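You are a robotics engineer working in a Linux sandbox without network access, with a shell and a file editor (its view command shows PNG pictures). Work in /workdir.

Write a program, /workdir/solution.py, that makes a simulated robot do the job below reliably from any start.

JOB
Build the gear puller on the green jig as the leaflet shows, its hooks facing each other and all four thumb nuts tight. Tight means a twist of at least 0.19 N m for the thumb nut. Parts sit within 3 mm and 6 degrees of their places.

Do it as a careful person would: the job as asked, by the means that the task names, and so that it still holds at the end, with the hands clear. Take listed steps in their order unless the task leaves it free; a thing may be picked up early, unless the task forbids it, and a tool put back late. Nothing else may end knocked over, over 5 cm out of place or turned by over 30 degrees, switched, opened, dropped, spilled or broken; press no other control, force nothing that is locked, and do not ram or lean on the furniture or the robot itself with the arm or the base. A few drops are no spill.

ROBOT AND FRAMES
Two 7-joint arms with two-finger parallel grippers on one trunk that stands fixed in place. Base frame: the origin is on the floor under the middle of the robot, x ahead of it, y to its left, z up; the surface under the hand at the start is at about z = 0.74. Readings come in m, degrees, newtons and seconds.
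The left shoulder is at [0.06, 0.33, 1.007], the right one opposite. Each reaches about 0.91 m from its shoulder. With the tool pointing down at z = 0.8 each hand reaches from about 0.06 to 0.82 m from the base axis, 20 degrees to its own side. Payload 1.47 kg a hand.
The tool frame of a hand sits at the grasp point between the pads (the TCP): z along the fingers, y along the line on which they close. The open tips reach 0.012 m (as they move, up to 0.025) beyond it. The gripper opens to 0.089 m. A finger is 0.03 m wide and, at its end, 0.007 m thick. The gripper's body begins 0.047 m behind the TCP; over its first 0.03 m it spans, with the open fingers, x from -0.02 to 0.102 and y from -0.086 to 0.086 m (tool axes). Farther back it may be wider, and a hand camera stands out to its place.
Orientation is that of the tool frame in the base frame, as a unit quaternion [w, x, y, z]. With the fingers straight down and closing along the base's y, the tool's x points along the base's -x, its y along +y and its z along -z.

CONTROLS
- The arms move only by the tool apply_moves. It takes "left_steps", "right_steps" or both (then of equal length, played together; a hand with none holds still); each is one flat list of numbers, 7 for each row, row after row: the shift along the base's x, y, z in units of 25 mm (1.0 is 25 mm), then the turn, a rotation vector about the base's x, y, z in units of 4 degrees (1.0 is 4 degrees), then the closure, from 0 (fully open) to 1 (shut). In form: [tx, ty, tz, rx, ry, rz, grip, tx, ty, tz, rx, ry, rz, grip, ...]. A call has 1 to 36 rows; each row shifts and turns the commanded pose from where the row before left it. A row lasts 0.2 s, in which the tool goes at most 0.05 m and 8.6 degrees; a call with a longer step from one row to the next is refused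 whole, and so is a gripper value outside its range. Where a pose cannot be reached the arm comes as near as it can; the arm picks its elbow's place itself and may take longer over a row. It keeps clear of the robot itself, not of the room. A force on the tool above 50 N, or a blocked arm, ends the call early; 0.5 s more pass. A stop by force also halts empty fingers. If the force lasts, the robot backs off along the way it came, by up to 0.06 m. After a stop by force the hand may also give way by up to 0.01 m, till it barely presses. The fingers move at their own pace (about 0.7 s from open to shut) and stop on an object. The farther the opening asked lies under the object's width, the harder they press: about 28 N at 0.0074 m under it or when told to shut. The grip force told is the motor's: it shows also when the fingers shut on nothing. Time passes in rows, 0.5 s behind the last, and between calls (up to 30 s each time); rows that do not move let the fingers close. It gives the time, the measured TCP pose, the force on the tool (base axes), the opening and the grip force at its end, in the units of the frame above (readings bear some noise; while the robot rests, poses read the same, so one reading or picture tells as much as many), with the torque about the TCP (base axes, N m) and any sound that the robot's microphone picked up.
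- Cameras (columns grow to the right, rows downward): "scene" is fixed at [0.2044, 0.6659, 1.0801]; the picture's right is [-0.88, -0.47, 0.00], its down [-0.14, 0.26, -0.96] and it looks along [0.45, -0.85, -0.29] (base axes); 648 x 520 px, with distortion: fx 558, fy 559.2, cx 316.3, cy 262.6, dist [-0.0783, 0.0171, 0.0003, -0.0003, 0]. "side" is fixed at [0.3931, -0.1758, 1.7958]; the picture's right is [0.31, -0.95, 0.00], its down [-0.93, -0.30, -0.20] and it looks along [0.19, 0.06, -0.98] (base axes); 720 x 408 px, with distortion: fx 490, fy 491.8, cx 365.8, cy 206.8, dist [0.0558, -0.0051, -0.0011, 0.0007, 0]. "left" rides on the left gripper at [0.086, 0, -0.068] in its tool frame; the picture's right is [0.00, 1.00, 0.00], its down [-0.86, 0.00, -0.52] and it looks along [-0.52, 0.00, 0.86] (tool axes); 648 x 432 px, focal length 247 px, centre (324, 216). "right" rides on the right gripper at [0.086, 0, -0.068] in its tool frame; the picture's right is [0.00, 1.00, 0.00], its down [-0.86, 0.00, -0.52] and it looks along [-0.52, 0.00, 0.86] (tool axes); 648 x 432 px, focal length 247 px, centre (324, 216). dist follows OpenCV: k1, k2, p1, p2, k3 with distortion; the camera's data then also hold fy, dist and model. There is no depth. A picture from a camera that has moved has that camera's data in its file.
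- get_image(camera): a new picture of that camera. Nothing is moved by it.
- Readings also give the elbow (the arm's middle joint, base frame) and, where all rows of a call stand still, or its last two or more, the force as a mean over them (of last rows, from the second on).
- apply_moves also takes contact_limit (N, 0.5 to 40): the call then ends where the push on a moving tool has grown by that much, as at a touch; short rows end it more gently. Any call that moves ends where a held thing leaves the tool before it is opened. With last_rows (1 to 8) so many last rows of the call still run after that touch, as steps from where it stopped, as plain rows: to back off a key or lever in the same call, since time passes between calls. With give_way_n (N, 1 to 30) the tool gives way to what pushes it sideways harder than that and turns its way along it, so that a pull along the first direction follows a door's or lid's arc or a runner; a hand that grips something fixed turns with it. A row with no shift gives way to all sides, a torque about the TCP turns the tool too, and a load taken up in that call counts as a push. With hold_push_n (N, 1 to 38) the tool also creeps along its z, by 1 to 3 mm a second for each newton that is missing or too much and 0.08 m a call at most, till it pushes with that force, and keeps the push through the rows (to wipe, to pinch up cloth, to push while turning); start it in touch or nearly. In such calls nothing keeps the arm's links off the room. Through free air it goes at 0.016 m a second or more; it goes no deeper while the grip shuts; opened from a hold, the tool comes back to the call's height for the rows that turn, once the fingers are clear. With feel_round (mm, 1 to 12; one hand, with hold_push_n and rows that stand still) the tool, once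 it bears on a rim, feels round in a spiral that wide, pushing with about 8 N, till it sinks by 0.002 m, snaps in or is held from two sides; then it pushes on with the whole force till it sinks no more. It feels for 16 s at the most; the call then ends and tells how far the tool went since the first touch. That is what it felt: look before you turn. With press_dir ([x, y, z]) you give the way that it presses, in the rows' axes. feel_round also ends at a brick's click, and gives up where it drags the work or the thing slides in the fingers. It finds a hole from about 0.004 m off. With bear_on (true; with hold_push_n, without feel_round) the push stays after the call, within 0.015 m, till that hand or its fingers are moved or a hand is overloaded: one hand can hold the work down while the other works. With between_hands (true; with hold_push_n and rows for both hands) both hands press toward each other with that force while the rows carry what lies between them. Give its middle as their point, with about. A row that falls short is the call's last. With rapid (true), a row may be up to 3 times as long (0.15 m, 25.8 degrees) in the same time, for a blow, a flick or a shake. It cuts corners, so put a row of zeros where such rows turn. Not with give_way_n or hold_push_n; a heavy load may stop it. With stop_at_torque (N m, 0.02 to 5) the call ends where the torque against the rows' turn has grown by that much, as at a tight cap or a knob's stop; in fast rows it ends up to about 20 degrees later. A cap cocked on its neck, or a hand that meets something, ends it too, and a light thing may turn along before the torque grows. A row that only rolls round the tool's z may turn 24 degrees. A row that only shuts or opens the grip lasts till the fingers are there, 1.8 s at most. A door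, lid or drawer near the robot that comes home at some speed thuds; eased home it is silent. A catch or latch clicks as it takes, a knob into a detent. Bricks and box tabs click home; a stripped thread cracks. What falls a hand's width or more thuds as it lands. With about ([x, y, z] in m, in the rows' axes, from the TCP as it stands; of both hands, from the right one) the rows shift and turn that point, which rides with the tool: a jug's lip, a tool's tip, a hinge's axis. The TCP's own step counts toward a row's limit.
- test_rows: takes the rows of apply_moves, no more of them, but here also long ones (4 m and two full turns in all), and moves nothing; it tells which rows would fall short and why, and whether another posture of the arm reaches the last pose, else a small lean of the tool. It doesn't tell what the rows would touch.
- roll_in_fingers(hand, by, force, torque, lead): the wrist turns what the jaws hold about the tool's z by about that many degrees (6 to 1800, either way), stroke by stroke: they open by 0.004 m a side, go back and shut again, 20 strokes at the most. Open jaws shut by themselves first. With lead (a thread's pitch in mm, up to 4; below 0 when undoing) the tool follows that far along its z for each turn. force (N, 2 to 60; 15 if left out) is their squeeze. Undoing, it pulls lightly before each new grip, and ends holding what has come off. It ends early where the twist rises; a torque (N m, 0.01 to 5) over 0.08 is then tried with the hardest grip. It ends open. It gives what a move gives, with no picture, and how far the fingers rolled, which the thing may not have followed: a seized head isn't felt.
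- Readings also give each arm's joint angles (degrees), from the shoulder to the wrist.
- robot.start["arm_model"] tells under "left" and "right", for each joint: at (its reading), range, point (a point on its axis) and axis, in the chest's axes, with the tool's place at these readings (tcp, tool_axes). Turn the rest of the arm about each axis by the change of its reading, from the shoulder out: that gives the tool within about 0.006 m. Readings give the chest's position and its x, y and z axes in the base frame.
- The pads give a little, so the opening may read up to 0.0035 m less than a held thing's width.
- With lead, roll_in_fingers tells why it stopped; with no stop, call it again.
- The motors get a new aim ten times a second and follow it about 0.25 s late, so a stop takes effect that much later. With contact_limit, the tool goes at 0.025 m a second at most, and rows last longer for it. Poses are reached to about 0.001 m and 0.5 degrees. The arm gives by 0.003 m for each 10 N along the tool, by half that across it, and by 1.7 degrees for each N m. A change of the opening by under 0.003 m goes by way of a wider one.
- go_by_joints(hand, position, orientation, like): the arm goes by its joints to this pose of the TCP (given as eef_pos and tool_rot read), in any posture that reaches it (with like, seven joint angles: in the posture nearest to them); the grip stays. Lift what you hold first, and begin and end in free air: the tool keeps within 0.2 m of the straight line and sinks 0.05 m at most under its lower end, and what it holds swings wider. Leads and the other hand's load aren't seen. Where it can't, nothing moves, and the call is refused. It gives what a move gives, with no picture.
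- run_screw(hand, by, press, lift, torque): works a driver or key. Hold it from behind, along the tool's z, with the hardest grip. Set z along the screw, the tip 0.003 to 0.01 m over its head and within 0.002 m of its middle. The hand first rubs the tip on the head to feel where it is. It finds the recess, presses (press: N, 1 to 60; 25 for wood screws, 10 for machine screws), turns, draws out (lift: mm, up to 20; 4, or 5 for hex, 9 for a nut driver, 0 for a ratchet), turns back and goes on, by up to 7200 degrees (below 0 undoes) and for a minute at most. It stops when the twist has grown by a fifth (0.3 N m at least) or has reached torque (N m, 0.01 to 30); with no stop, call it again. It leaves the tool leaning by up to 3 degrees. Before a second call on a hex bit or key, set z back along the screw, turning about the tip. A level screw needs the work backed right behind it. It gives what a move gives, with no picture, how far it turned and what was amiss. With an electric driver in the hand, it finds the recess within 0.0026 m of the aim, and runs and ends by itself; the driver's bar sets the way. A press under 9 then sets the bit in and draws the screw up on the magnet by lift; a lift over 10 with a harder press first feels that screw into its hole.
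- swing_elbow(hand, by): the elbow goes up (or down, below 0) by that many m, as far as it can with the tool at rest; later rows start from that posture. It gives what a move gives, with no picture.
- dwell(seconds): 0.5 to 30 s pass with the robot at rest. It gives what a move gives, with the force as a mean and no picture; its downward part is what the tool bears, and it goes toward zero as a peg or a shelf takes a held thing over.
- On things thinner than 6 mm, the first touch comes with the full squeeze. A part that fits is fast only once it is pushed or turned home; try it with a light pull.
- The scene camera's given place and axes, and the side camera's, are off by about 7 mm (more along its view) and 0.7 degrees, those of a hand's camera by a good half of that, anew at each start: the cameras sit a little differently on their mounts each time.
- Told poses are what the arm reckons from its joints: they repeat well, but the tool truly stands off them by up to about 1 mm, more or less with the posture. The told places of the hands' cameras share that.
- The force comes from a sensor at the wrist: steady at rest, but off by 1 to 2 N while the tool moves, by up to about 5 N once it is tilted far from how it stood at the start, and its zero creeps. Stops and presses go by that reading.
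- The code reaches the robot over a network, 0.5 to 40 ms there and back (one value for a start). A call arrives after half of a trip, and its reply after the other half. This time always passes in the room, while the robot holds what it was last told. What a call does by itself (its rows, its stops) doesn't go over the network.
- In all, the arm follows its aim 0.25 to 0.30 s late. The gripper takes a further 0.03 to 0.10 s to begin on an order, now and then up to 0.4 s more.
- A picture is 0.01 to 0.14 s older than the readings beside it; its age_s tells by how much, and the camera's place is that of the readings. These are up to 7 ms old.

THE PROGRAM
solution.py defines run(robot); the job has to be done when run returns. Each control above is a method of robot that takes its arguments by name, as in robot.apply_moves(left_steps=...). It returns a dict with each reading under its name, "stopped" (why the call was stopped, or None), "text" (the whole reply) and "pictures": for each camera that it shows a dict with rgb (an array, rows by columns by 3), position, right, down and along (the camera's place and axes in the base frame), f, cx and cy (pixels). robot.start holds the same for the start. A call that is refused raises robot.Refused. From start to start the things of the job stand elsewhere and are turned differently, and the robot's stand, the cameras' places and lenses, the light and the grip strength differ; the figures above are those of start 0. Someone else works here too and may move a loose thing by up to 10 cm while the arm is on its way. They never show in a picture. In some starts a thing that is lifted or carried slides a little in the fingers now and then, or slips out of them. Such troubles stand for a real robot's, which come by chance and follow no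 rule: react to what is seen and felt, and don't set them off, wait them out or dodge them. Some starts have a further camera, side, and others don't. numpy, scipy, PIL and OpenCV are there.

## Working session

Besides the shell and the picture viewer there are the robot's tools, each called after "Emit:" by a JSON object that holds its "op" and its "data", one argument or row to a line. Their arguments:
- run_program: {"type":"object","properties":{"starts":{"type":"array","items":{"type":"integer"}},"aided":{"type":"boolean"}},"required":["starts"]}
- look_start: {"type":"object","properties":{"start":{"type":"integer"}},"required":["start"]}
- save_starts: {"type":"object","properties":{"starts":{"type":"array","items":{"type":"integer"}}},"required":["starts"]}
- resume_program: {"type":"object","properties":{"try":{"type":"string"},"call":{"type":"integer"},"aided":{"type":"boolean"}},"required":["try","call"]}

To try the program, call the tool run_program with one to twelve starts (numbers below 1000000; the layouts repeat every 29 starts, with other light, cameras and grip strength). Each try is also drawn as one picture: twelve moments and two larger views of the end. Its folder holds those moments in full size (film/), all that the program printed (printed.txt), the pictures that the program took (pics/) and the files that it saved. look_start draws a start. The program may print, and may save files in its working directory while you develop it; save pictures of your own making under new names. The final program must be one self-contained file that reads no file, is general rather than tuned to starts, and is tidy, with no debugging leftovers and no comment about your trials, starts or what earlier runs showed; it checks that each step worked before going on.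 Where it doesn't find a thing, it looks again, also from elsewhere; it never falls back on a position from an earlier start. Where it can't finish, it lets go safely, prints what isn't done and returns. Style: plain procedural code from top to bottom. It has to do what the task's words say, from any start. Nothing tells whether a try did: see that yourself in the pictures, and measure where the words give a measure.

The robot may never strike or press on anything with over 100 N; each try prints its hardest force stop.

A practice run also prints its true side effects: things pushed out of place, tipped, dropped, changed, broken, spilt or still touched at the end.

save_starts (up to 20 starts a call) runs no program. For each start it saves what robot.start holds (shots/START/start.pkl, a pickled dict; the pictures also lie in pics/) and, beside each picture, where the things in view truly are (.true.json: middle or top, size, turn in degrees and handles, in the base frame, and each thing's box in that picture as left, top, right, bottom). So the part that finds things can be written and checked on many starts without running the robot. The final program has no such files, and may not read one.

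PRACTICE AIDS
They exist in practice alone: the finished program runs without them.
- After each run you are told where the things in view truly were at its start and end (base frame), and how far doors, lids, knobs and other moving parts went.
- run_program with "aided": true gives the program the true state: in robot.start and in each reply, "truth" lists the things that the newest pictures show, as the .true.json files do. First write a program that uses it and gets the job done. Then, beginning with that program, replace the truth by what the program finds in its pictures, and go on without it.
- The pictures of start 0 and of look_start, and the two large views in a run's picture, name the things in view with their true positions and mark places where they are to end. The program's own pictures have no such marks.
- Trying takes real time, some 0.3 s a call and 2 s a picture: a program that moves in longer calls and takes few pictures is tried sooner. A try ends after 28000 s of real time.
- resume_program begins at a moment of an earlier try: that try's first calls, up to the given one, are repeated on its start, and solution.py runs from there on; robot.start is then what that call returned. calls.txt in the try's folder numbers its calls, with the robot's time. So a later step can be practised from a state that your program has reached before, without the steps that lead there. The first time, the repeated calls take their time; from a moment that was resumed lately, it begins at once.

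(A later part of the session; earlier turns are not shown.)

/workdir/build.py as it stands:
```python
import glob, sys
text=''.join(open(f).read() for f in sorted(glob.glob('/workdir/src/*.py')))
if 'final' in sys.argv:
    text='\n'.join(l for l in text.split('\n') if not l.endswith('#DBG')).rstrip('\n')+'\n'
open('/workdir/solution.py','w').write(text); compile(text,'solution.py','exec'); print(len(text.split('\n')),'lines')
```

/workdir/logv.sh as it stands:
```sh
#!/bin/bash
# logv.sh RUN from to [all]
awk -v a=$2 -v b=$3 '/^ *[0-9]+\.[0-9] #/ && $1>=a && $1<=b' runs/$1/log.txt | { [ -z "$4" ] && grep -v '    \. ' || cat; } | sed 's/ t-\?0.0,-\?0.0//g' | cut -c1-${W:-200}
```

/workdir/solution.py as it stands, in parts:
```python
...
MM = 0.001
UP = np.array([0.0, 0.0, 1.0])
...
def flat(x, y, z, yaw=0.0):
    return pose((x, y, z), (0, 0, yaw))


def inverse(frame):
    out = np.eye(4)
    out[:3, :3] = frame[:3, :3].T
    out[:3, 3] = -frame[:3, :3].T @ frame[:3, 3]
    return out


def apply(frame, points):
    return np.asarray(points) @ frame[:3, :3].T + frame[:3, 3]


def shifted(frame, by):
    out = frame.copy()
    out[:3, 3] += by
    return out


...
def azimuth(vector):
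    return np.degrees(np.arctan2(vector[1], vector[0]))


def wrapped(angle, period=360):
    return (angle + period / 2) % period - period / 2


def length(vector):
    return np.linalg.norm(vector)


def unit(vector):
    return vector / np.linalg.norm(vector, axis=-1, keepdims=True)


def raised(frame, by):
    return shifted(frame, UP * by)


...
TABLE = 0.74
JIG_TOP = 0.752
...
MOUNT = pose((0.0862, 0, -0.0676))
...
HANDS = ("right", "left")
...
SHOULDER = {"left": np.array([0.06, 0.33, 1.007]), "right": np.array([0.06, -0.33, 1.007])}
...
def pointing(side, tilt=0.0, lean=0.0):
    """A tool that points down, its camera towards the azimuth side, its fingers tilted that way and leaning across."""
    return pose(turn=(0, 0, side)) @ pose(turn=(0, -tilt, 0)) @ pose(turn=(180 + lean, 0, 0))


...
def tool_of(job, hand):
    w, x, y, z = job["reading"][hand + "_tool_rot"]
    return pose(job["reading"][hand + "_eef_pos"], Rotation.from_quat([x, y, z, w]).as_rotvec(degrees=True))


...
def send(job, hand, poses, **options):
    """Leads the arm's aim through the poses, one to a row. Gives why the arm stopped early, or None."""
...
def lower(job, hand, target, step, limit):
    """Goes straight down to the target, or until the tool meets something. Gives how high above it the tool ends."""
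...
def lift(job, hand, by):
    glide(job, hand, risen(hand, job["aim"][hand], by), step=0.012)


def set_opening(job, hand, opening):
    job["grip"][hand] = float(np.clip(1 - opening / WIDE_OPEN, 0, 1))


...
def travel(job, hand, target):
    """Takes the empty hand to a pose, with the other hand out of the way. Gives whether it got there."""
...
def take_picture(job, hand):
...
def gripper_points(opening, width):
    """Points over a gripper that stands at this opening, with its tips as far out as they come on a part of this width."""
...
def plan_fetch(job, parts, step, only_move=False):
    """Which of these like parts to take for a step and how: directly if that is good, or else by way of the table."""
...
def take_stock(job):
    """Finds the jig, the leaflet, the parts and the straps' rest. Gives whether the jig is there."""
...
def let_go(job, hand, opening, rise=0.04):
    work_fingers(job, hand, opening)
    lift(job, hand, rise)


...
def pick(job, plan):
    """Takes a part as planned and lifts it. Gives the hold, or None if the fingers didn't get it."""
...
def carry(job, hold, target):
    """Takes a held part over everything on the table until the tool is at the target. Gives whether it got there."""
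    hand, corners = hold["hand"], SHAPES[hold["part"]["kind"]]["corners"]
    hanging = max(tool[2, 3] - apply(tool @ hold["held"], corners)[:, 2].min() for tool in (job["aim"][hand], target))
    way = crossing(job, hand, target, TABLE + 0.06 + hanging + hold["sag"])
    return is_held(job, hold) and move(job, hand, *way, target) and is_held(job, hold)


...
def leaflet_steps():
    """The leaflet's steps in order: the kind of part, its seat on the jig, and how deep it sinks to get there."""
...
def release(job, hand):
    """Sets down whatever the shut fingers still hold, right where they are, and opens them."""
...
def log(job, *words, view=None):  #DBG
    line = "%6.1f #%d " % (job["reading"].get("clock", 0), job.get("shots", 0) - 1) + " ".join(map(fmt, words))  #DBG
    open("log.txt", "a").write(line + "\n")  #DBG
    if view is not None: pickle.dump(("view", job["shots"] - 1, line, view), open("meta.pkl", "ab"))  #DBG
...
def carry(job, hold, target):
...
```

Emit:
{"op": "run_program", "data": {
  "starts": [88,89,90,72,73,74,75,76],
  "aided": true
}}

```text
start 88: the program ran to its end; ended at 1694 s after 885 calls; force stops 0; side effects: none; picture: runs/026_start88/film.png
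truly, at the start (base frame, m): puller bolt middle [0.866, 0.289, 0.76], turned -180.0 degrees; puller bolt middle [0.655, 0.083, 0.76], turned -73.0 degrees; puller bolt middle [0.363, 0.181, 0.76], turned 160.0 degrees; puller bolt middle [0.63, 0.156, 0.76], turned -29.0 degrees; link strap middle [0.626, 0.264, 0.757], turned -100.0 degrees; link strap middle [0.677, 0.253, 0.757], turned -104.0 degrees; link strap middle [0.727, 0.243, 0.757], turned -99.0 degrees; link strap middle [0.778, 0.232, 0.757], turned -102.0 degrees; red puller yoke middle [0.344, 0.034, 0.748], turned 6.0 degrees; puller leg middle [0.625, -0.18, 0.748], turned 91.0 degrees; puller leg middle [0.745, -0.003, 0.748], turned 173.0 degrees; thumb nut middle [0.71, -0.36, 0.748], turned -100.0 degrees; thumb nut middle [0.671, -0.116, 0.748], turned -8.0 degrees; thumb nut middle [0.713, -0.23, 0.748], turned 100.0 degrees; thumb nut middle [0.785, -0.152, 0.747], turned 11.0 degrees; brass ferrule middle [0.568, 0.395, 0.747], turned -90.0 degrees
truly, at the end (base frame, m): puller bolt middle [0.59, -0.071, 0.767], turned 146.0 degrees; puller bolt middle [0.64, 0.017, 0.767], turned -98.0 degrees; puller bolt middle [0.59, 0.041, 0.767], turned -98.0 degrees; puller bolt middle [0.64, -0.047, 0.767], turned -32.0 degrees; link strap middle [0.615, -0.059, 0.754], turned -154.0 degrees; link strap middle [0.615, 0.03, 0.754], turned 155.0 degrees; link strap middle [0.616, 0.029, 0.774], turned -26.0 degrees; link strap middle [0.615, -0.059, 0.774], turned -153.0 degrees; red puller yoke middle [0.64, -0.015, 0.764], turned -90.0 degrees; puller leg middle [0.546, 0.038, 0.764], turned 89.0 degrees; puller leg middle [0.546, -0.067, 0.764], turned -89.0 degrees; thumb nut middle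 [0.579, -0.038, 0.76], turned -87.0 degrees; thumb nut middle [0.64, -0.047, 0.791], turned -35.0 degrees; thumb nut middle [0.64, 0.017, 0.791], turned -72.0 degrees; thumb nut middle [0.59, 0.041, 0.791], turned -88.0 degrees; plumb bob middle [0.492, -0.607, 0.749], turned -86.0 degrees
Not done: these parts aren't in place: nut

start 89: the program ran to its end; ended at 1055 s after 568 calls; force stops 0; side effects: none; picture: runs/026_start89/film.png
truly, at the start (base frame, m): puller bolt middle [0.513, 0.1, 0.76], turned -137.0 degrees; puller bolt middle [0.872, 0.189, 0.76], turned 107.0 degrees; puller bolt middle [0.42, 0.069, 0.76], turned -172.0 degrees; puller bolt middle [0.482, 0.063, 0.76], turned -160.0 degrees; link strap middle [0.497, 0.241, 0.757], turned -97.0 degrees; link strap middle [0.548, 0.233, 0.757], turned -101.0 degrees; link strap middle [0.599, 0.225, 0.757], turned -96.0 degrees; link strap middle [0.651, 0.216, 0.757], turned -99.0 degrees; red puller yoke middle [0.714, 0.022, 0.748], turned -140.0 degrees; puller leg middle [0.658, -0.227, 0.748], turned 96.0 degrees; puller leg middle [0.557, -0.292, 0.748], turned -11.0 degrees; thumb nut middle [0.461, -0.351, 0.748], turned -88.0 degrees; thumb nut middle [0.383, -0.056, 0.748], turned -82.0 degrees; thumb nut middle [0.798, -0.355, 0.748], turned -151.0 degrees; thumb nut middle [0.564, -0.193, 0.748], turned 24.0 degrees; strap rest middle [0.574, 0.229, 0.747], turned -9.0 degrees
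truly, at the end (base frame, m): puller bolt middle [0.64, -0.097, 0.767], turned -158.0 degrees; puller bolt middle [0.59, -0.121, 0.767], turned 93.0 degrees; puller bolt middle [0.59, -0.009, 0.767], turned -157.0 degrees; puller bolt middle [0.64, -0.033, 0.767], turned -158.0 degrees; link strap middle [0.616, -0.109, 0.754], turned 26.0 degrees; link strap middle [0.615, -0.108, 0.774], turned -154.0 degrees; link strap middle [0.616, -0.021, 0.754], turned -26.0 degrees; link strap middle [0.615, -0.021, 0.774], turned -25.0 degrees; red puller yoke middle [0.64, -0.065, 0.764], turned -90.0 degrees; puller leg middle [0.547, -0.013, 0.764], turned 89.0 degrees; puller leg middle [0.548, -0.117, 0.764], turned -89.0 degrees; thumb nut middle [0.64, -0.033, 0.791], turned 141.0 degrees; thumb nut middle [0.59, -0.009, 0.791], turned -134.0 degrees; thumb nut middle [0.64, -0.097, 0.791], turned 59.0 degrees; thumb nut middle [0.609, -0.085, 0.763], turned -45.0 degrees; plumb bob middle [0.492, -0.657, 0.749], turned -86.0 degrees
Not done: these parts aren't in place: nut

start 90: the program ran to its end; ended at 1739 s after 1025 calls; force stops 0; side effects: none; picture: runs/026_start90/film.png
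truly, at the start (base frame, m): puller bolt middle [0.588, -0.173, 0.76], turned 165.0 degrees; puller bolt middle [0.698, -0.175, 0.76], turned 171.0 degrees; puller bolt middle [0.711, 0.256, 0.76], turned -51.0 degrees; puller bolt middle [0.887, 0.228, 0.76], turned 94.0 degrees; link strap middle [0.484, 0.243, 0.757], turned -102.0 degrees; link strap middle [0.535, 0.23, 0.757], turned -106.0 degrees; link strap middle [0.585, 0.218, 0.757], turned -101.0 degrees; link strap middle [0.636, 0.206, 0.757], turned -104.0 degrees; red puller yoke middle [0.764, 0.01, 0.748], turned -13.0 degrees; puller leg middle [0.707, -0.232, 0.748], turned 75.0 degrees; puller leg middle [0.665, -0.331, 0.748], turned -103.0 degrees; thumb nut middle [0.629, 0.047, 0.748], turned -72.0 degrees; thumb nut middle [0.754, -0.313, 0.748], turned 79.0 degrees; thumb nut middle [0.58, 0.058, 0.748], turned 96.0 degrees; thumb nut middle [0.74, -0.133, 0.748], turned -174.0 degrees; strap rest middle [0.56, 0.224, 0.747], turned -14.0 degrees
truly, at the end (base frame, m): puller bolt middle [0.69, -0.096, 0.767], turned 150.0 degrees; puller bolt middle [0.64, -0.009, 0.767], turned -151.0 degrees; puller bolt middle [0.69, -0.033, 0.767], turned -86.0 degrees; puller bolt middle [0.64, -0.12, 0.767], turned 90.0 degrees; link strap middle [0.666, -0.108, 0.754], turned -154.0 degrees; link strap middle [0.665, -0.021, 0.754], turned 154.0 degrees; link strap middle [0.652, -0.09, 0.754], turned -159.0 degrees; link strap middle [0.665, -0.021, 0.774], turned 154.0 degrees; red puller yoke middle [0.689, -0.065, 0.764], turned -89.0 degrees; puller leg middle [0.597, -0.012, 0.764], turned 89.0 degrees; puller leg middle [0.597, -0.117, 0.764], turned -89.0 degrees; thumb nut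 middle [0.629, 0.047, 0.748], turned -72.0 degrees; thumb nut middle [0.754, -0.313, 0.748], turned 79.0 degrees; thumb nut middle [0.58, 0.058, 0.748], turned 96.0 degrees; thumb nut middle [0.74, -0.133, 0.748], turned -174.0 degrees; plumb bob middle [0.542, -0.657, 0.749], turned -86.0 degrees
Not done: these parts aren't in place: strap, nut, nut, nut, nut

start 72: the program ran to its end; ended at 2486 s after 1444 calls; force stops 0; side effects: none; picture: runs/026_start72/film.png
truly, at the start (base frame, m): puller bolt middle [0.728, 0.283, 0.76], turned -145.0 degrees; puller bolt middle [0.864, 0.371, 0.76], turned 123.0 degrees; puller bolt middle [0.657, 0.128, 0.76], turned -121.0 degrees; puller bolt middle [0.781, 0.057, 0.76], turned 37.0 degrees; link strap middle [0.624, 0.202, 0.757], turned -95.0 degrees; link strap middle [0.676, 0.196, 0.757], turned -99.0 degrees; link strap middle [0.727, 0.189, 0.757], turned -94.0 degrees; link strap middle [0.779, 0.182, 0.757], turned -97.0 degrees; red puller yoke middle [0.464, 0.212, 0.748], turned 149.0 degrees; puller leg middle [0.736, -0.177, 0.748], turned 113.0 degrees; puller leg middle [0.738, -0.084, 0.748], turned 124.0 degrees; thumb nut middle [0.494, 0.017, 0.748], turned -15.0 degrees; thumb nut middle [0.737, -0.246, 0.748], turned -86.0 degrees; thumb nut middle [0.425, -0.055, 0.748], turned 27.0 degrees; thumb nut middle [0.547, -0.125, 0.748], turned 133.0 degrees; brass ferrule middle [0.618, 0.445, 0.747], turned -90.0 degrees
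truly, at the end (base frame, m): puller bolt middle [0.69, 0.068, 0.767], turned -150.0 degrees; puller bolt middle [0.64, -0.021, 0.767], turned 90.0 degrees; puller bolt middle [0.69, 0.003, 0.767], turned -154.0 degrees; puller bolt middle [0.64, 0.091, 0.767], turned 30.0 degrees; link strap middle [0.665, -0.008, 0.754], turned 26.0 degrees; link strap middle [0.666, 0.08, 0.774], turned -25.0 degrees; link strap middle [0.666, 0.079, 0.754], turned -25.0 degrees; link strap middle [0.665, -0.009, 0.774], turned -154.0 degrees; red puller yoke middle [0.69, 0.036, 0.764], turned -90.0 degrees; puller leg middle [0.597, 0.088, 0.764], turned 89.0 degrees; puller leg middle [0.596, -0.017, 0.764], turned -89.0 degrees; thumb nut middle [0.69, 0.068, 0.791], turned 100.0 degrees; thumb nut middle [0.649, 0.053, 0.764], turned 25.0 degrees; thumb nut middle [0.69, 0.003, 0.791], turned -133.0 degrees; thumb nut middle [0.666, 0.018, 0.76], turned 161.0 degrees; plumb bob middle [0.542, -0.557, 0.749], turned -86.0 degrees
Not done: these parts aren't in place: nut, nut

start 73: the program ran to its end; ended at 1766 s after 1010 calls; force stops 0; side effects: none; picture: runs/026_start73/film.png
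truly, at the start (base frame, m): puller bolt middle [0.493, 0.147, 0.76], turned -84.0 degrees; puller bolt middle [0.48, 0.199, 0.76], turned -79.0 degrees; puller bolt middle [0.703, -0.038, 0.76], turned 9.0 degrees; puller bolt middle [0.742, -0.065, 0.76], turned -127.0 degrees; link strap middle [0.596, 0.349, 0.757], turned -91.0 degrees; link strap middle [0.648, 0.346, 0.757], turned -95.0 degrees; link strap middle [0.7, 0.344, 0.757], turned -90.0 degrees; link strap middle [0.752, 0.341, 0.757], turned -93.0 degrees; red puller yoke middle [0.728, 0.19, 0.748], turned 166.0 degrees; puller leg middle [0.638, -0.151, 0.748], turned 110.0 degrees; puller leg middle [0.752, 0.074, 0.748], turned 77.0 degrees; thumb nut middle [0.567, -0.078, 0.748], turned 109.0 degrees; thumb nut middle [0.823, -0.219, 0.748], turned 147.0 degrees; thumb nut middle [0.438, -0.128, 0.748], turned -161.0 degrees; thumb nut middle [0.448, 0.023, 0.748], turned 179.0 degrees; brass ferrule middle [0.568, 0.445, 0.747], turned -90.0 degrees
truly, at the end (base frame, m): puller bolt middle [0.64, 0.067, 0.767], turned -98.0 degrees; puller bolt middle [0.64, 0.003, 0.767], turned 22.0 degrees; puller bolt middle [0.59, 0.091, 0.767], turned 22.0 degrees; puller bolt middle [0.59, -0.021, 0.767], turned -146.0 degrees; link strap middle [0.615, 0.079, 0.774], turned -26.0 degrees; link strap middle [0.615, 0.079, 0.754], turned 154.0 degrees; link strap middle [0.615, -0.009, 0.774], turned -153.0 degrees; link strap middle [0.615, -0.009, 0.754], turned -154.0 degrees; red puller yoke middle [0.639, 0.035, 0.764], turned -90.0 degrees; puller leg middle [0.548, 0.087, 0.764], turned 89.0 degrees; puller leg middle [0.546, -0.017, 0.764], turned -89.0 degrees; thumb nut middle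 [0.64, 0.067, 0.791], turned -2.0 degrees; thumb nut middle [0.59, 0.091, 0.791], turned 128.0 degrees; thumb nut middle [0.64, 0.003, 0.791], turned 62.0 degrees; thumb nut middle [0.609, 0.014, 0.76], turned -175.0 degrees; plumb bob middle [0.492, -0.557, 0.749], turned -86.0 degrees
Not done: these parts aren't in place: nut

start 74: the program ran to its end; ended at 1146 s after 624 calls; force stops 0; side effects: none; picture: runs/026_start74/film.png
truly, at the start (base frame, m): puller bolt middle [0.502, -0.028, 0.76], turned 55.0 degrees; puller bolt middle [0.61, -0.011, 0.76], turned 125.0 degrees; puller bolt middle [0.438, 0.095, 0.76], turned -178.0 degrees; puller bolt middle [0.511, 0.423, 0.76], turned -143.0 degrees; link strap middle [0.573, 0.42, 0.757], turned -99.0 degrees; link strap middle [0.624, 0.41, 0.757], turned -103.0 degrees; link strap middle [0.675, 0.4, 0.757], turned -98.0 degrees; link strap middle [0.726, 0.389, 0.757], turned -101.0 degrees; red puller yoke middle [0.646, 0.254, 0.748], turned -113.0 degrees; puller leg middle [0.718, 0.059, 0.748], turned 80.0 degrees; puller leg middle [0.422, -0.003, 0.748], turned -71.0 degrees; thumb nut middle [0.742, -0.092, 0.748], turned 57.0 degrees; thumb nut middle [0.718, -0.184, 0.748], turned -70.0 degrees; thumb nut middle [0.57, -0.261, 0.748], turned 27.0 degrees; thumb nut middle [0.607, -0.195, 0.748], turned 36.0 degrees
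truly, at the end (base frame, m): puller bolt middle [0.64, 0.053, 0.767], turned 82.0 degrees; puller bolt middle [0.64, 0.117, 0.767], turned 145.0 degrees; puller bolt middle [0.59, 0.141, 0.767], turned -148.0 degrees; puller bolt middle [0.59, 0.029, 0.767], turned 150.0 degrees; link strap middle [0.615, 0.041, 0.754], turned -155.0 degrees; link strap middle [0.614, 0.129, 0.754], turned 154.0 degrees; link strap middle [0.614, 0.041, 0.774], turned -154.0 degrees; link strap middle [0.614, 0.129, 0.774], turned 153.0 degrees; red puller yoke middle [0.639, 0.086, 0.764], turned -91.0 degrees; puller leg middle [0.547, 0.137, 0.764], turned 89.0 degrees; puller leg middle [0.548, 0.032, 0.764], turned -90.0 degrees; thumb nut middle [0.64, 0.053, 0.791], turned -69.0 degrees; thumb nut middle [0.64, 0.117, 0.791], turned 143.0 degrees; thumb nut middle [0.608, 0.107, 0.76], turned 36.0 degrees; thumb nut middle [0.606, 0.063, 0.763], turned 37.0 degrees; plumb bob middle [0.492, -0.507, 0.749], turned -86.0 degrees
Not done: these parts aren't in place: nut, nut

start 75: the program ran to its end; ended at 2040 s after 1162 calls; force stops 0; side effects: none; picture: runs/026_start75/film.png
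truly, at the start (base frame, m): puller bolt middle [0.797, 0.345, 0.76], turned -16.0 degrees; puller bolt middle [0.718, -0.098, 0.76], turned -142.0 degrees; puller bolt middle [0.748, 0.042, 0.76], turned 4.0 degrees; puller bolt middle [0.562, 0.292, 0.76], turned -17.0 degrees; link strap middle [0.621, 0.267, 0.757], turned -86.0 degrees; link strap middle [0.673, 0.269, 0.757], turned -90.0 degrees; link strap middle [0.725, 0.27, 0.757], turned -85.0 degrees; link strap middle [0.777, 0.272, 0.757], turned -88.0 degrees; red puller yoke middle [0.735, 0.152, 0.748], turned -73.0 degrees; puller leg middle [0.798, -0.132, 0.748], turned 91.0 degrees; puller leg middle [0.756, -0.225, 0.748], turned -159.0 degrees; thumb nut middle [0.675, -0.203, 0.748], turned 178.0 degrees; thumb nut middle [0.467, -0.078, 0.748], turned -133.0 degrees; thumb nut middle [0.698, -0.367, 0.748], turned 159.0 degrees; thumb nut middle [0.55, -0.256, 0.748], turned 63.0 degrees
truly, at the end (base frame, m): puller bolt middle [0.69, -0.047, 0.767], turned -36.0 degrees; puller bolt middle [0.64, 0.041, 0.767], turned -158.0 degrees; puller bolt middle [0.64, -0.071, 0.767], turned -30.0 degrees; puller bolt middle [0.69, 0.017, 0.767], turned -36.0 degrees; link strap middle [0.665, 0.029, 0.754], turned -26.0 degrees; link strap middle [0.666, 0.029, 0.774], turned -25.0 degrees; link strap middle [0.665, -0.058, 0.754], turned 26.0 degrees; link strap middle [0.665, -0.059, 0.774], turned 27.0 degrees; red puller yoke middle [0.69, -0.014, 0.764], turned -89.0 degrees; puller leg middle [0.597, 0.037, 0.764], turned 89.0 degrees; puller leg middle [0.597, -0.067, 0.764], turned -89.0 degrees; thumb nut middle [0.69, 0.017, 0.791], turned 8.0 degrees; thumb nut middle [0.661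, -0.039, 0.761], turned -138.0 degrees; thumb nut middle [0.64, 0.041, 0.791], turned -173.0 degrees; thumb nut middle [0.69, -0.047, 0.791], turned -89.0 degrees; plumb bob middle [0.542, -0.607, 0.749], turned -86.0 degrees
Not done: these parts aren't in place: nut

start 76: the program ran to its end; ended at 1125 s after 607 calls; force stops 0; side effects: none; picture: runs/026_start76/film.png
truly, at the start (base frame, m): puller bolt middle [0.832, 0.156, 0.76], turned -43.0 degrees; puller bolt middle [0.409, -0.168, 0.76], turned 110.0 degrees; puller bolt middle [0.797, -0.158, 0.76], turned 92.0 degrees; puller bolt middle [0.443, 0.015, 0.76], turned -103.0 degrees; link strap middle [0.544, 0.139, 0.757], turned -58.0 degrees; link strap middle [0.589, 0.165, 0.757], turned -62.0 degrees; link strap middle [0.634, 0.191, 0.757], turned -57.0 degrees; link strap middle [0.679, 0.217, 0.757], turned -60.0 degrees; red puller yoke middle [0.707, 0.016, 0.748], turned -67.0 degrees; puller leg middle [0.686, -0.277, 0.748], turned 75.0 degrees; puller leg middle [0.542, -0.403, 0.748], turned 87.0 degrees; thumb nut middle [0.455, -0.059, 0.748], turned -110.0 degrees; thumb nut middle [0.414, -0.107, 0.748], turned -147.0 degrees; thumb nut middle [0.779, -0.272, 0.748], turned 97.0 degrees; thumb nut middle [0.707, -0.347, 0.748], turned 151.0 degrees; strap rest middle [0.611, 0.178, 0.747], turned 30.0 degrees
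truly, at the end (base frame, m): puller bolt middle [0.59, -0.171, 0.767], turned -93.0 degrees; puller bolt middle [0.64, -0.147, 0.767], turned 82.0 degrees; puller bolt middle [0.59, -0.059, 0.767], turned 23.0 degrees; puller bolt middle [0.64, -0.083, 0.767], turned -98.0 degrees; link strap middle [0.615, -0.071, 0.754], turned -26.0 degrees; link strap middle [0.615, -0.071, 0.774], turned -25.0 degrees; link strap middle [0.615, -0.158, 0.754], turned 26.0 degrees; link strap middle [0.615, -0.158, 0.774], turned 25.0 degrees; red puller yoke middle [0.639, -0.115, 0.764], turned -89.0 degrees; puller leg middle [0.547, -0.063, 0.764], turned 88.0 degrees; puller leg middle [0.548, -0.167, 0.764], turned -89.0 degrees; thumb nut middle [0.608, -0.136, 0.76], turned -126.0 degrees; thumb nut middle [0.64, -0.083, 0.791], turned 46.0 degrees; thumb nut middle [0.64, -0.147, 0.791], turned -119.0 degrees; thumb nut middle [0.604, -0.094, 0.763], turned 116.0 degrees; brass ferrule middle [0.54, 0.35, 0.747], turned -90.0 degrees
Not done: these parts aren't in place: nut, nut
```

```bash
cd /workdir; for s in 88 89 72 73 74 75 76; do echo "== $s"; grep -E "FORCED DROP nut|DRAG|NO PLAN|found .*nut|MISSED|seated nut" runs/026_start$s/log.txt | awk '$1>200' | sed 's/ t-\?0.0,-\?0.0//g; s/FORCED DROP nut.*/F/; s/seated nut.*/S/; s/NO PLAN/NP/; s/ #[0-9]* / /; s/ y[-0-9.]*//g' | awk '{$1=int($1); printf "%s | ", $0}' | cut -c1-1300; echo; done
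```

```text
== 88
771 F | 787 found nut 0.837 (608.5 -35.5 752.0) | 825 found nut 0.678 (703.9 -173.6 736.0 t-0.7,0.1) | 913 S | 941 F | 957 found nut 0.83 (603.2 -33.5 767.3 t-1.4,0.1) | 1008 S | 1052 F | 1076 found nut 0.817 (597.4 8.3 752.0) | 1097 MISSED 0 | 1124 found nut 0.785 (616.5 2.6 752.0) | 1124 NP | 1124 DRAG nut (608.5 -35.5 752.0) 4.09 right (611.4 -30.4 794.5 t4.3,-25.0) [-53.1 -14.2 0.00] | 1162 DRAG nut (616.5 2.6 752.0) 5.53 left (608.5 2.0 794.0 t-6.8,33.1) [-53.1 14.2 0.00] | 1206 found nut 0.838 (613.8 2.7 752.0) | 1206 found nut 0.832 (606.4 -36.2 752.0) | 1206 NP | 1206 DRAG nut (613.8 2.7 752.0) 5.22 left (606.6 6.2 794.0 t9.8,32.1) [-53.1 14.2 0.00] | 1238 DRAG nut (606.4 -36.2 752.0) 4.09 right (609.4 -31.1 794.5 t4.3,-25.0) [-55.0 0.00 0.00] | 1285 found nut 0.789 (607.2 -36.3 752.0) | 1285 found lying nut 0.599 (594.7 5.5 756.7 t42.4,-11.0) | 1285 NP | 1285 DRAG nut (607.2 -36.3 752.0) 4.2 right (602.1 -33.3 794.5 t8.4,-23.8) [-55.0 0.00 0.00] | 1328 found nut 0.831 (606.5 -36.3 752.0) | 1328 found nut 0.599 (609.2 3.2 757.6 t-45.6,-0.8) | 1394 S | 1394 NP | 1394 DRAG nut (606.5 -36.3 752.0) 4.09 right (609.5 -31.1 794.5 t4.3,-25.0) [-55.0 0.00 0.00] | 1440 found nut 0.845 (603.4 -36.6 752.0) | 1458 MISSED 0 | 1488 found nut 0.807 (617.1 -34.9 752.0) | 1488 NP | 1488 D

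== 89
487 F | 503 found nut 0.794 (607.5 -83.0 752.0) | 532 S | 552 F | 568 found nut 0.804 (598.7 -46.2 752.0) | 586 MISSED 0 | 613 found nut 0.78 (616.1 -46.2 752.0) | 672 S | 672 NP | 672 DRAG nut (607.5 -83.0 752.0) 3.94 right (610.5 -77.9 794.5 t-23.8,-8.4) [-53.1 -14.2 0.00] | 699 DRAG nut (616.1 -46.2 752.0) 5.35 left (610.9 -52.3 794.0 t-28.0,17.6) [-53.1 14.2 0.00] | 740 found nut 0.806 (606.3 -83.2 752.0) | 740 found nut 0.8 (562.9 -34.1 752.0) | 783 F | 822 found upturned nut 0.55 (610.8 -82.0 771.0 t1.0,0.6) | 873 S | 873 NP | 873 DRAG nut (606.3 -83.2 752.0) 3.94 right (609.3 -78.1 794.5 t-23.8,-8.4) [-53.1 -14.2 0.00] | 908 found nut 0.801 (604.9 -84.0 752.0) | 925 MISSED 0 | 927 NP | 927 DRAG nut (605.1 -84.6 752.0) 3.98 right (609.3 -80.4 794.5 t-2.2,-25.3) [-53.1 -14.2 0.00] | 963 found nut 0.763 (616.9 -84.8 752.0) | 963 NP | 963 DRAG nut (616.9 -84.8 752.0) 5.46 right (608.9 -84.2 794.0 t-6.8,-33.1) [-55.0 0.00 0.00] | 1005 found nut 0.74 (616.5 -85.3 752.0) | 1005 NP | 1005 DRAG nut (616.5 -85.3 752.0) 5.3 right (608.6 -86.7 794.0 t1.5,-33.9) [-55.0 0.00 0.00] | 1046 found nut 0.582 (614.3 -85.8 757.3 t-42.0,2.6) | 

== 72
502 F | 610 found lying nut 0.524 (624.6 4.3 752.0) | 713 S | 730 F | 944 found upturned nut 0.461 (663.9 22.5 761.1 t-2.0,-39.1) | 975 MISSED 0 | 1009 found nut 0.635 (664.4 14.7 752.7 t1.8,16.7) | 1048 S | 1101 F | 1215 found lying nut 0.526 (648.8 55.3 752.0) | 1215 NP | 1274 found nut 0.646 (664.7 18.0 752.0) | 1469 found lying nut 0.542 (648.5 55.0 752.0) | 1469 NP | 1469 DRAG nut (664.7 18.0 752.0) 5.17 right (661.2 25.3 794.0 t-32.1,-9.8) [-53.1 -14.2 0.00] | 1560 found nut 0.619 (657.5 19.6 751.4 t7.9,-12.5) | 1753 NP | 1877 found upturned nut 0.594 (658.1 17.2 752.0) | 2029 MISSED 0 | 2251 NP | 

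== 73
1204 F | 1220 found nut 0.631 (610.2 13.4 752.0) | 1252 S | 1279 F | 1397 found nut 0.692 (604.5 13.9 768.3 t0.1,-2.8) | 1465 S | 1516 F | 1541 found nut 0.712 (562.9 9.5 752.0) | 1612 S | 1612 NP | 1612 DRAG nut (610.2 13.4 752.0) 3.76 left (606.1 17.6 794.5 t2.2,-25.3) [-55.0 0.00 0.00] | 1649 found nut 0.644 (609.2 12.8 752.0) | 1649 NP | 1649 DRAG nut (609.2 12.8 752.0) 3.76 left (605.0 17.0 794.5 t2.2,-25.3) [-55.0 0.00 0.00] | 1684 found nut 0.642 (609.2 12.8 752.0) | 1684 NP | 1684 DRAG nut (609.2 12.8 752.0) 3.76 left (605.0 17.0 794.5 t2.2,-25.3) [-55.0 0.00 0.00] | 1721 found nut 0.656 (608.9 12.7 752.0) | 1721 NP | 1721 DRAG nut (608.9 12.7 752.0) 3.75 left (604.7 16.9 794.5 t2.2,-25.3) [-55.0 0.00 0.00] | 1757 found nut 0.656 (609.2 12.5 752.0) | 

== 74
535 F | 553 found nut 0.83 (603.8 65.8 752.0) | 566 MISSED 0 | 586 found nut 0.824 (612.2 69.2 752.0) | 651 S | 677 F | 703 found nut 0.812 (607.0 107.6 752.0) | 764 S | 764 NP | 764 DRAG nut (612.2 69.2 752.0) 3.65 left (607.0 72.1 794.5 t25.0,4.3) [-53.1 -14.2 0.00] | 792 DRAG nut (607.0 107.6 752.0) 3.68 left (601.9 110.6 794.5 t25.0,4.3) [-55.0 0.00 0.00] | 819 found nut 0.68 (604.5 107.5 757.8 t-41.1,-3.8) | 819 found nut 0.642 (610.0 68.8 758.3 t-43.9,-5.4) | 834 MISSED 0 | 867 found nut 0.822 (607.8 107.2 752.0) | 881 MISSED 0.0072 | 907 found nut 0.826 (615.1 67.8 752.0) | 907 NP | 907 DRAG nut (607.8 107.2 752.0) 3.68 left (602.7 110.1 794.5 t25.0,4.3) [-55.0 0.00 0.00] | 931 DRAG nut (615.1 67.8 752.0) 3.65 left (610.0 70.7 794.5 t25.0,4.3) [-53.1 -14.2 0.00] | 962 found nut 0.828 (615.6 68.0 752.0) | 962 found lying nut 0.622 (591.2 106.6 756.6 t44.8,-0.7) | 962 NP | 962 DRAG nut (615.6 68.0 752.0) 4.84 left (607.7 66.6 794.0 t1.5,-33.9) [-53.1 -14.2 0.00] | 997 found nut 0.826 (614.8 67.6 752.0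) | 1022 found nut 0.659 (605.2 107.2 757.4 t-41.1,-2.3) | 1043 MISSED 0 | 1077 found nut 0.814 (608.5 106.8 752.0) | 1077 NP | 1077 DRAG nut (614.8 67.6 752.0) 3.65 left (609.6 70.5 794.5 t25.0,4.3) [-53.1 -14.2 0.00] | 1106 DRAG nut (608.5 106.8 752.0) 4.13 left (603.4 103.8 7

== 75
494 F | 541 found lying nut 0.537 (650.3 -37.5 755.0 t-2.6,-27.2) | 598 S | 625 F | 651 found nut 0.714 (630.1 3.5 748.5 t-0.8,-0.6) | 668 MISSED 0 | 730 found nut 0.714 (607.6 -160.2 740.0) | 924 found nut 0.461 (646.9 -53.0 757.5 t-19.1,34.7) | 1034 S | 1052 F | 1067 found nut 0.649 (661.6 -38.1 752.0) | 1098 S | 1098 NP | 1098 DRAG nut (661.6 -38.1 752.0) 4.03 right (655.9 -36.5 794.5 t14.3,-20.6) [-55.0 0.00 0.00] | 1158 found nut 0.56 (657.4 -38.9 757.1 t-41.9,5.8) | 1176 MISSED 0.036 | 1193 MISSED 0.0357 | 1210 MISSED 0 | 1235 found nut 0.663 (661.5 -40.0 754.4 t-7.2,12.6) | 1235 NP | 1471 found nut 0.686 (661.6 -41.0 755.2 t-5.6,15.3) | 1471 NP | 1730 found upturned nut 0.479 (661.2 -39.9 758.9 t-4.5,15.3) | 1772 MISSED 0 | 

== 76
592 F | 612 found nut 0.815 (602.6 -92.4 755.0) | 640 S | 658 F | 679 found nut 0.799 (609.9 -135.8 755.0) | 729 S | 745 MISSED 0 | 810 found nut 0.813 (570.9 -255.6 740.0) | 829 F | 851 found nut 0.801 (612.9 -95.5 752.0) | 851 NP | 851 DRAG nut (609.9 -135.8 755.0) 3.66 right (604.2 -137.3 797.5 t22.9,-10.4) [-55.0 0.00 0.00] | 873 DRAG nut (612.9 -95.5 752.0) 3.83 right (608.7 -99.6 794.5 t25.3,2.2) [-53.1 14.2 0.00] | 905 found nut 0.81 (609.6 -135.8 752.0) | 905 found nut 0.606 (609.7 -95.4 757.8 t-42.0,11.0) | 920 MISSED 0 | 964 found nut 0.803 (614.1 -97.3 752.0) | 964 NP | 964 DRAG nut (609.6 -135.8 752.0) 4.1 right (604.5 -132.8 794.5 t8.4,-23.8) [-55.0 0.00 0.00] | 993 DRAG nut (614.1 -97.3 752.0) 3.67 right (609.0 -100.2 794.5 t25.0,-4.3) [-53.1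 14.2 0.00] | 1026 found nut 0.808 (609.6 -136.2 752.0) | 1026 found nut 0.831 (612.7 -97.6 752.0) | 1026 NP | 1026 DRAG nut (609.6 -136.2 752.0) 4.1 right (604.5 -133.2 794.5 t8.4,-23.8) [-55.0 0.00 0.00] | 1055 DRAG nut (612.7 -97.6 752.0) 3.67 right (607.5 -100.5 794.5 t25.0,-4.3) [-53.1 14.2 0.00] | 1088 found nut 0.81 (608.8 -136.5 752.0) | 1115 found lying nut 0.613 (596.6 -89.1 756.4 t37.2,-21.9) | 
```

```bash
cd /workdir && ./logv.sh 026_start89 680 728 all | grep -E "contact_limit|touch|DRAG" | cut -c1-210; ./logv.sh 026_start73 1612 1640 all | grep -E "contact_limit|touch|DRAG" | cut -c1-210; grep -A4 "DRAG" -h runs/026_*/log.txt | head -0; for s in 88 89 73 74 76; do grep -A14 DRAG runs/026_start$s/log.txt | grep -E "touch|contact_limit': 8" | awk '/touch/{printf "%s %s %s ", $4,$5,$6} /contact/{ if (match($0,/stopped in row [0-9]+/)) printf "%s; ", substr($0,RSTART+11,RLENGTH-11); else printf "full; "}'; echo; done
```

```text
 690.2 #71    . r rows 9 {'contact_limit': 5} (610.5 -78.2 799.0 y59.9 t-23.8,-8.4) F [0.70 -0.60 -0.70] M [0.10 0.03 0.04] op 0.0 22.7   HT nut -18.4 -9.4 33.5 0 -24
 693.2 #71    . r rows 11 {'contact_limit': 2} (610.4 -78.2 794.5 y59.9 t-23.8,-8.4) F [0.50 -0.60 -0.10] M [0.10 0.05 0.03] op 0.0 22.6 stopped in row 11 (right hand): the force on the tool change  H
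 693.2 #71 touch [-0.05 -0.34 -0.03]
 696.7 #71    . r rows 15 {'contact_limit': 8} (558.1 -90.9 794.8 y59.9 t-23.9,-8.3) F [0.50 -0.50 -0.90] M [0.09 0.00 0.01] op 0.0 22.6   HT leg -36.5 -1.3 19.9 0 -149
 699.1 #71 DRAG nut (616.1 -46.2 752.0 y-0.3) 5.35 left (610.9 -52.3 794.0 y-90.0 t-28.0,17.6) [-53.1 14.2 0.00]
 711.6 #71    . l rows 9 {'contact_limit': 5} (610.9 -52.0 798.6 y-90.0 t-27.9,17.6) F [-0.40 0.90 0.30] M [-0.10 -0.03 -0.05] op 0.0 20.5   HT yoke 0.4 -7.5 45.8 0 -1
 714.3 #71    . l rows 11 {'contact_limit': 2} (610.4 -51.8 793.0 y-90.0 t-27.9,17.6) F [-1.0 0.80 0.20] M [-0.10 -0.02 -0.02] op 0.0 20.1   HT yoke 2.5 -10.4 41.5 0 -1
 714.3 #71 touch [-0.49 0.53 -1.0]
 717.8 #71    . l rows 15 {'contact_limit': 8} (558.2 -37.7 792.9 y-90.0 t-27.9,17.6) F [-0.20 1.0 0.30] M [-0.12 -0.03 -0.05] op 0.0 19.9   HT nut -15.7 6.8 29.6 0 85
1612.0 #197 DRAG nut (610.2 13.4 752.0 y-0.3) 3.76 left (606.1 17.6 794.5 y-45.0 t2.2,-25.3) [-55.0 0.00 0.00]
1629.7 #197    . l rows 9 {'contact_limit': 5} (605.9 17.7 798.7 y-45.0 t2.1,-25.3) F [0.00 -0.40 1.1] M [-0.01 -0.01 0.00] op 0.0 19.4   HT nut 18.4 9.3 33.2 0 -125
1632.6 #197    . l rows 11 {'contact_limit': 2} (606.0 17.5 794.2 y-45.0 t2.1,-25.3) F [-0.20 -0.40 1.6] M [-0.04 0.00 0.00] op 0.0 19.5 stopped in row 11 (left hand): the force on the tool changed  H
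1632.6 #197 touch [-0.07 -0.10 -0.33]
1636.1 #197    . l rows 15 {'contact_limit': 8} (550.5 17.8 794.6 y-45.0 t2.0,-25.3) F [0.10 -0.80 0.70] M [0.06 0.01 0.00] op 0.0 19.3   HT leg 30.6 32.6 12.9 0 -44
[0.28 -0.02 -0.33] full; [-0.47 0.52 -1.3] full; [0.15 -0.75 -1.0] full; [0.05 0.28 -0.13] full; [-0.01 0.27 0.07] full; [0.42 0.13 -0.33] full; [-0.22 -0.32 -1.5] full; [0.26 0.33 -1.1] full; [-0.65 -0.42 -1.3] full; 
[-0.05 -0.34 -0.03] full; [-0.49 0.53 -1.0] full; [-0.38 -0.02 0.17] full; [0.01 -0.48 -0.43] full; [0.12 -0.34 -1.0] full; [0.15 -0.66 -1.1] full; 
[-0.07 -0.10 -0.33] full; [-0.42 0.32 -0.43] full; [-0.20 -0.19 -0.43] full; [0.26 -0.24 -0.13] full; 
[0.06 -0.01 -0.43] full; [0.73 0.15 -0.33] full; [0.42 -0.03 -0.13] full; [-0.38 0.19 -0.33] full; [-0.16 0.34 -1.2] full; [0.40 -0.24 -0.33] full; [0.09 0.21 -0.33] full; 
[-0.06 0.18 -1.4] full; [-0.15 0.22 -0.03] full; [0.19 -0.20 0.27] full; [0.41 -0.16 -0.03] full; [0.21 0.26 0.07] full; [0.20 0.30 -0.03] full; 
```

```bash
cd /workdir && cat > exp_drag2.py <<'E'


import zlib
def true_at(job, hand, name, near):
    take_picture(job, hand)
    T = [t for t in job["truth"] if t["name"].endswith(name)]
    t = min(T, key=lambda t: length(np.array(t["centre"]) - near))
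    return np.array(t["centre"]), t["yaw"], t["tilt"]
def try_drag(job, hand, name, a, hole, way, side, tilt, lean, force):
    fingers = gripper_points(0.0, 0.0)
    tool = pointing(side, tilt, lean); tool = shifted(tool, hole - UP * .0015 - min(apply(tool, fingers), key=lambda p: p[2]))
    set_opening(job, hand, 0)
    travel(job, hand, raised(tool, .03))
    lower(job, hand, raised(tool, .004), .004, 5)
    high = lower(job, hand, raised(tool, -.003), .0007, 2) - .003
    start = job["aim"][hand]
    if force:
        send(job, hand, [start] * 3 + [shifted(start, way * k / 12) for k in range(1, 13)], hold_push_n=force, press_dir=[0, 0, -1])
    else:
        send(job, hand, [shifted(start, way * k / 12 - UP * .001) for k in range(0, 13)], contact_limit=10)
    F, end = job["reading"][hand + "_force"], (tool_of(job, hand) - tool)[:3, 3] - way
    job["aim"][hand] = tool_of(job, hand)
    lift(job, hand, .035)
    set_opening(job, hand, .06); lift(job, hand, .02)
    b = true_at(job, hand, name, a[0] + way / 2)
    up = tool[:3, 2] * -1
    log(job, "DRAG", name, "f", force, "t", tilt, lean, "rel %d" % wrapped(azimuth(way) - azimuth(up)), "high %.1f" % (high / MM), "end", end / MM, "got %.0f" % ((b[0] - a[0]) @ unit(way) / MM), "tilt", a[2], b[2], np.array(F))
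    return b
def onto_jig(job, kind, place):
    step = next(s for s in leaflet_steps() if s["kind"] == kind)
    for _ in range(4):
        plan = plan_fetch(job, [p for p in job["loose"] if p["kind"] == kind], step)
        hold = pick(job, plan)
        if not hold: continue
        tool = max((place @ flat(0, 0, 0, y) @ inverse(hold["held"]) for y in range(0, 360, 180 if kind == "strap" else 15)), key=lambda t: t[0, 0])
        if not carry(job, hold, raised(tool, .03)): release(job, hold["hand"]); continue
        lower(job, hold["hand"], raised(tool, -.003), .002, 3)
        let_go(job, hold["hand"], hold["width"] + .03)
        return hold["hand"]
def run(robot):
    job = {"robot": robot, "reading": robot.start, "grip": dict.fromkeys(HANDS, 0.0), "mount": dict.fromkeys(HANDS, MOUNT),
           "leaflet": flat(2, 0, TABLE), "fixtures": [], "seated": [], "loose": [], "mistakes": [], "earlier": []}
    job["aim"] = {hand: tool_of(job, hand) for hand in HANDS}
    rng = np.random.default_rng(zlib.crc32(robot.start["pictures"]["left"]["rgb"].tobytes()))
    take_stock(job); J = job["jig"]["pose"]; n = int(rng.integers(6))
    variants = [(t, l, f) for f in (3, 0) for t, l in ((20, 16), (35, 16), (35, 28))]
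    for name, y0, count in (("nut", -.05, 6), ("nut", 0, 6), ("strap", .055, 5)):
        place = J @ flat(.045 if name == "nut" else .03, y0, 0); hand = onto_jig(job, name, place)
        a = true_at(job, hand, name, place[:3, 3])
        for k in range(count):
            n += 1; tilt, lean, force = variants[n % 6]
            way = np.array([-.035 if a[0][0] > J[0, 3] + .025 else .035, 0, 0])
            hole = np.array([*a[0][:2], JIG_TOP + (.015 if name == "nut" else .004)])
            if name == "strap":
                d = np.array([np.cos(np.radians(a[1])), np.sin(np.radians(a[1])), 0]) * .0275
                hole += d * np.sign(d @ way); way *= .6
            a = try_drag(job, hand, name, a, hole, way, azimuth(hole - SHOULDER[hand]) + rng.uniform(-80, 80), tilt, lean * rng.choice([-1, 1]), force)
            if 8 < a[2] < 172 or abs(a[0][2] - place[2, 3]) > .012: break
E
python3 build.py && cat exp_drag2.py >> solution.py
```

```text
1846 lines
```

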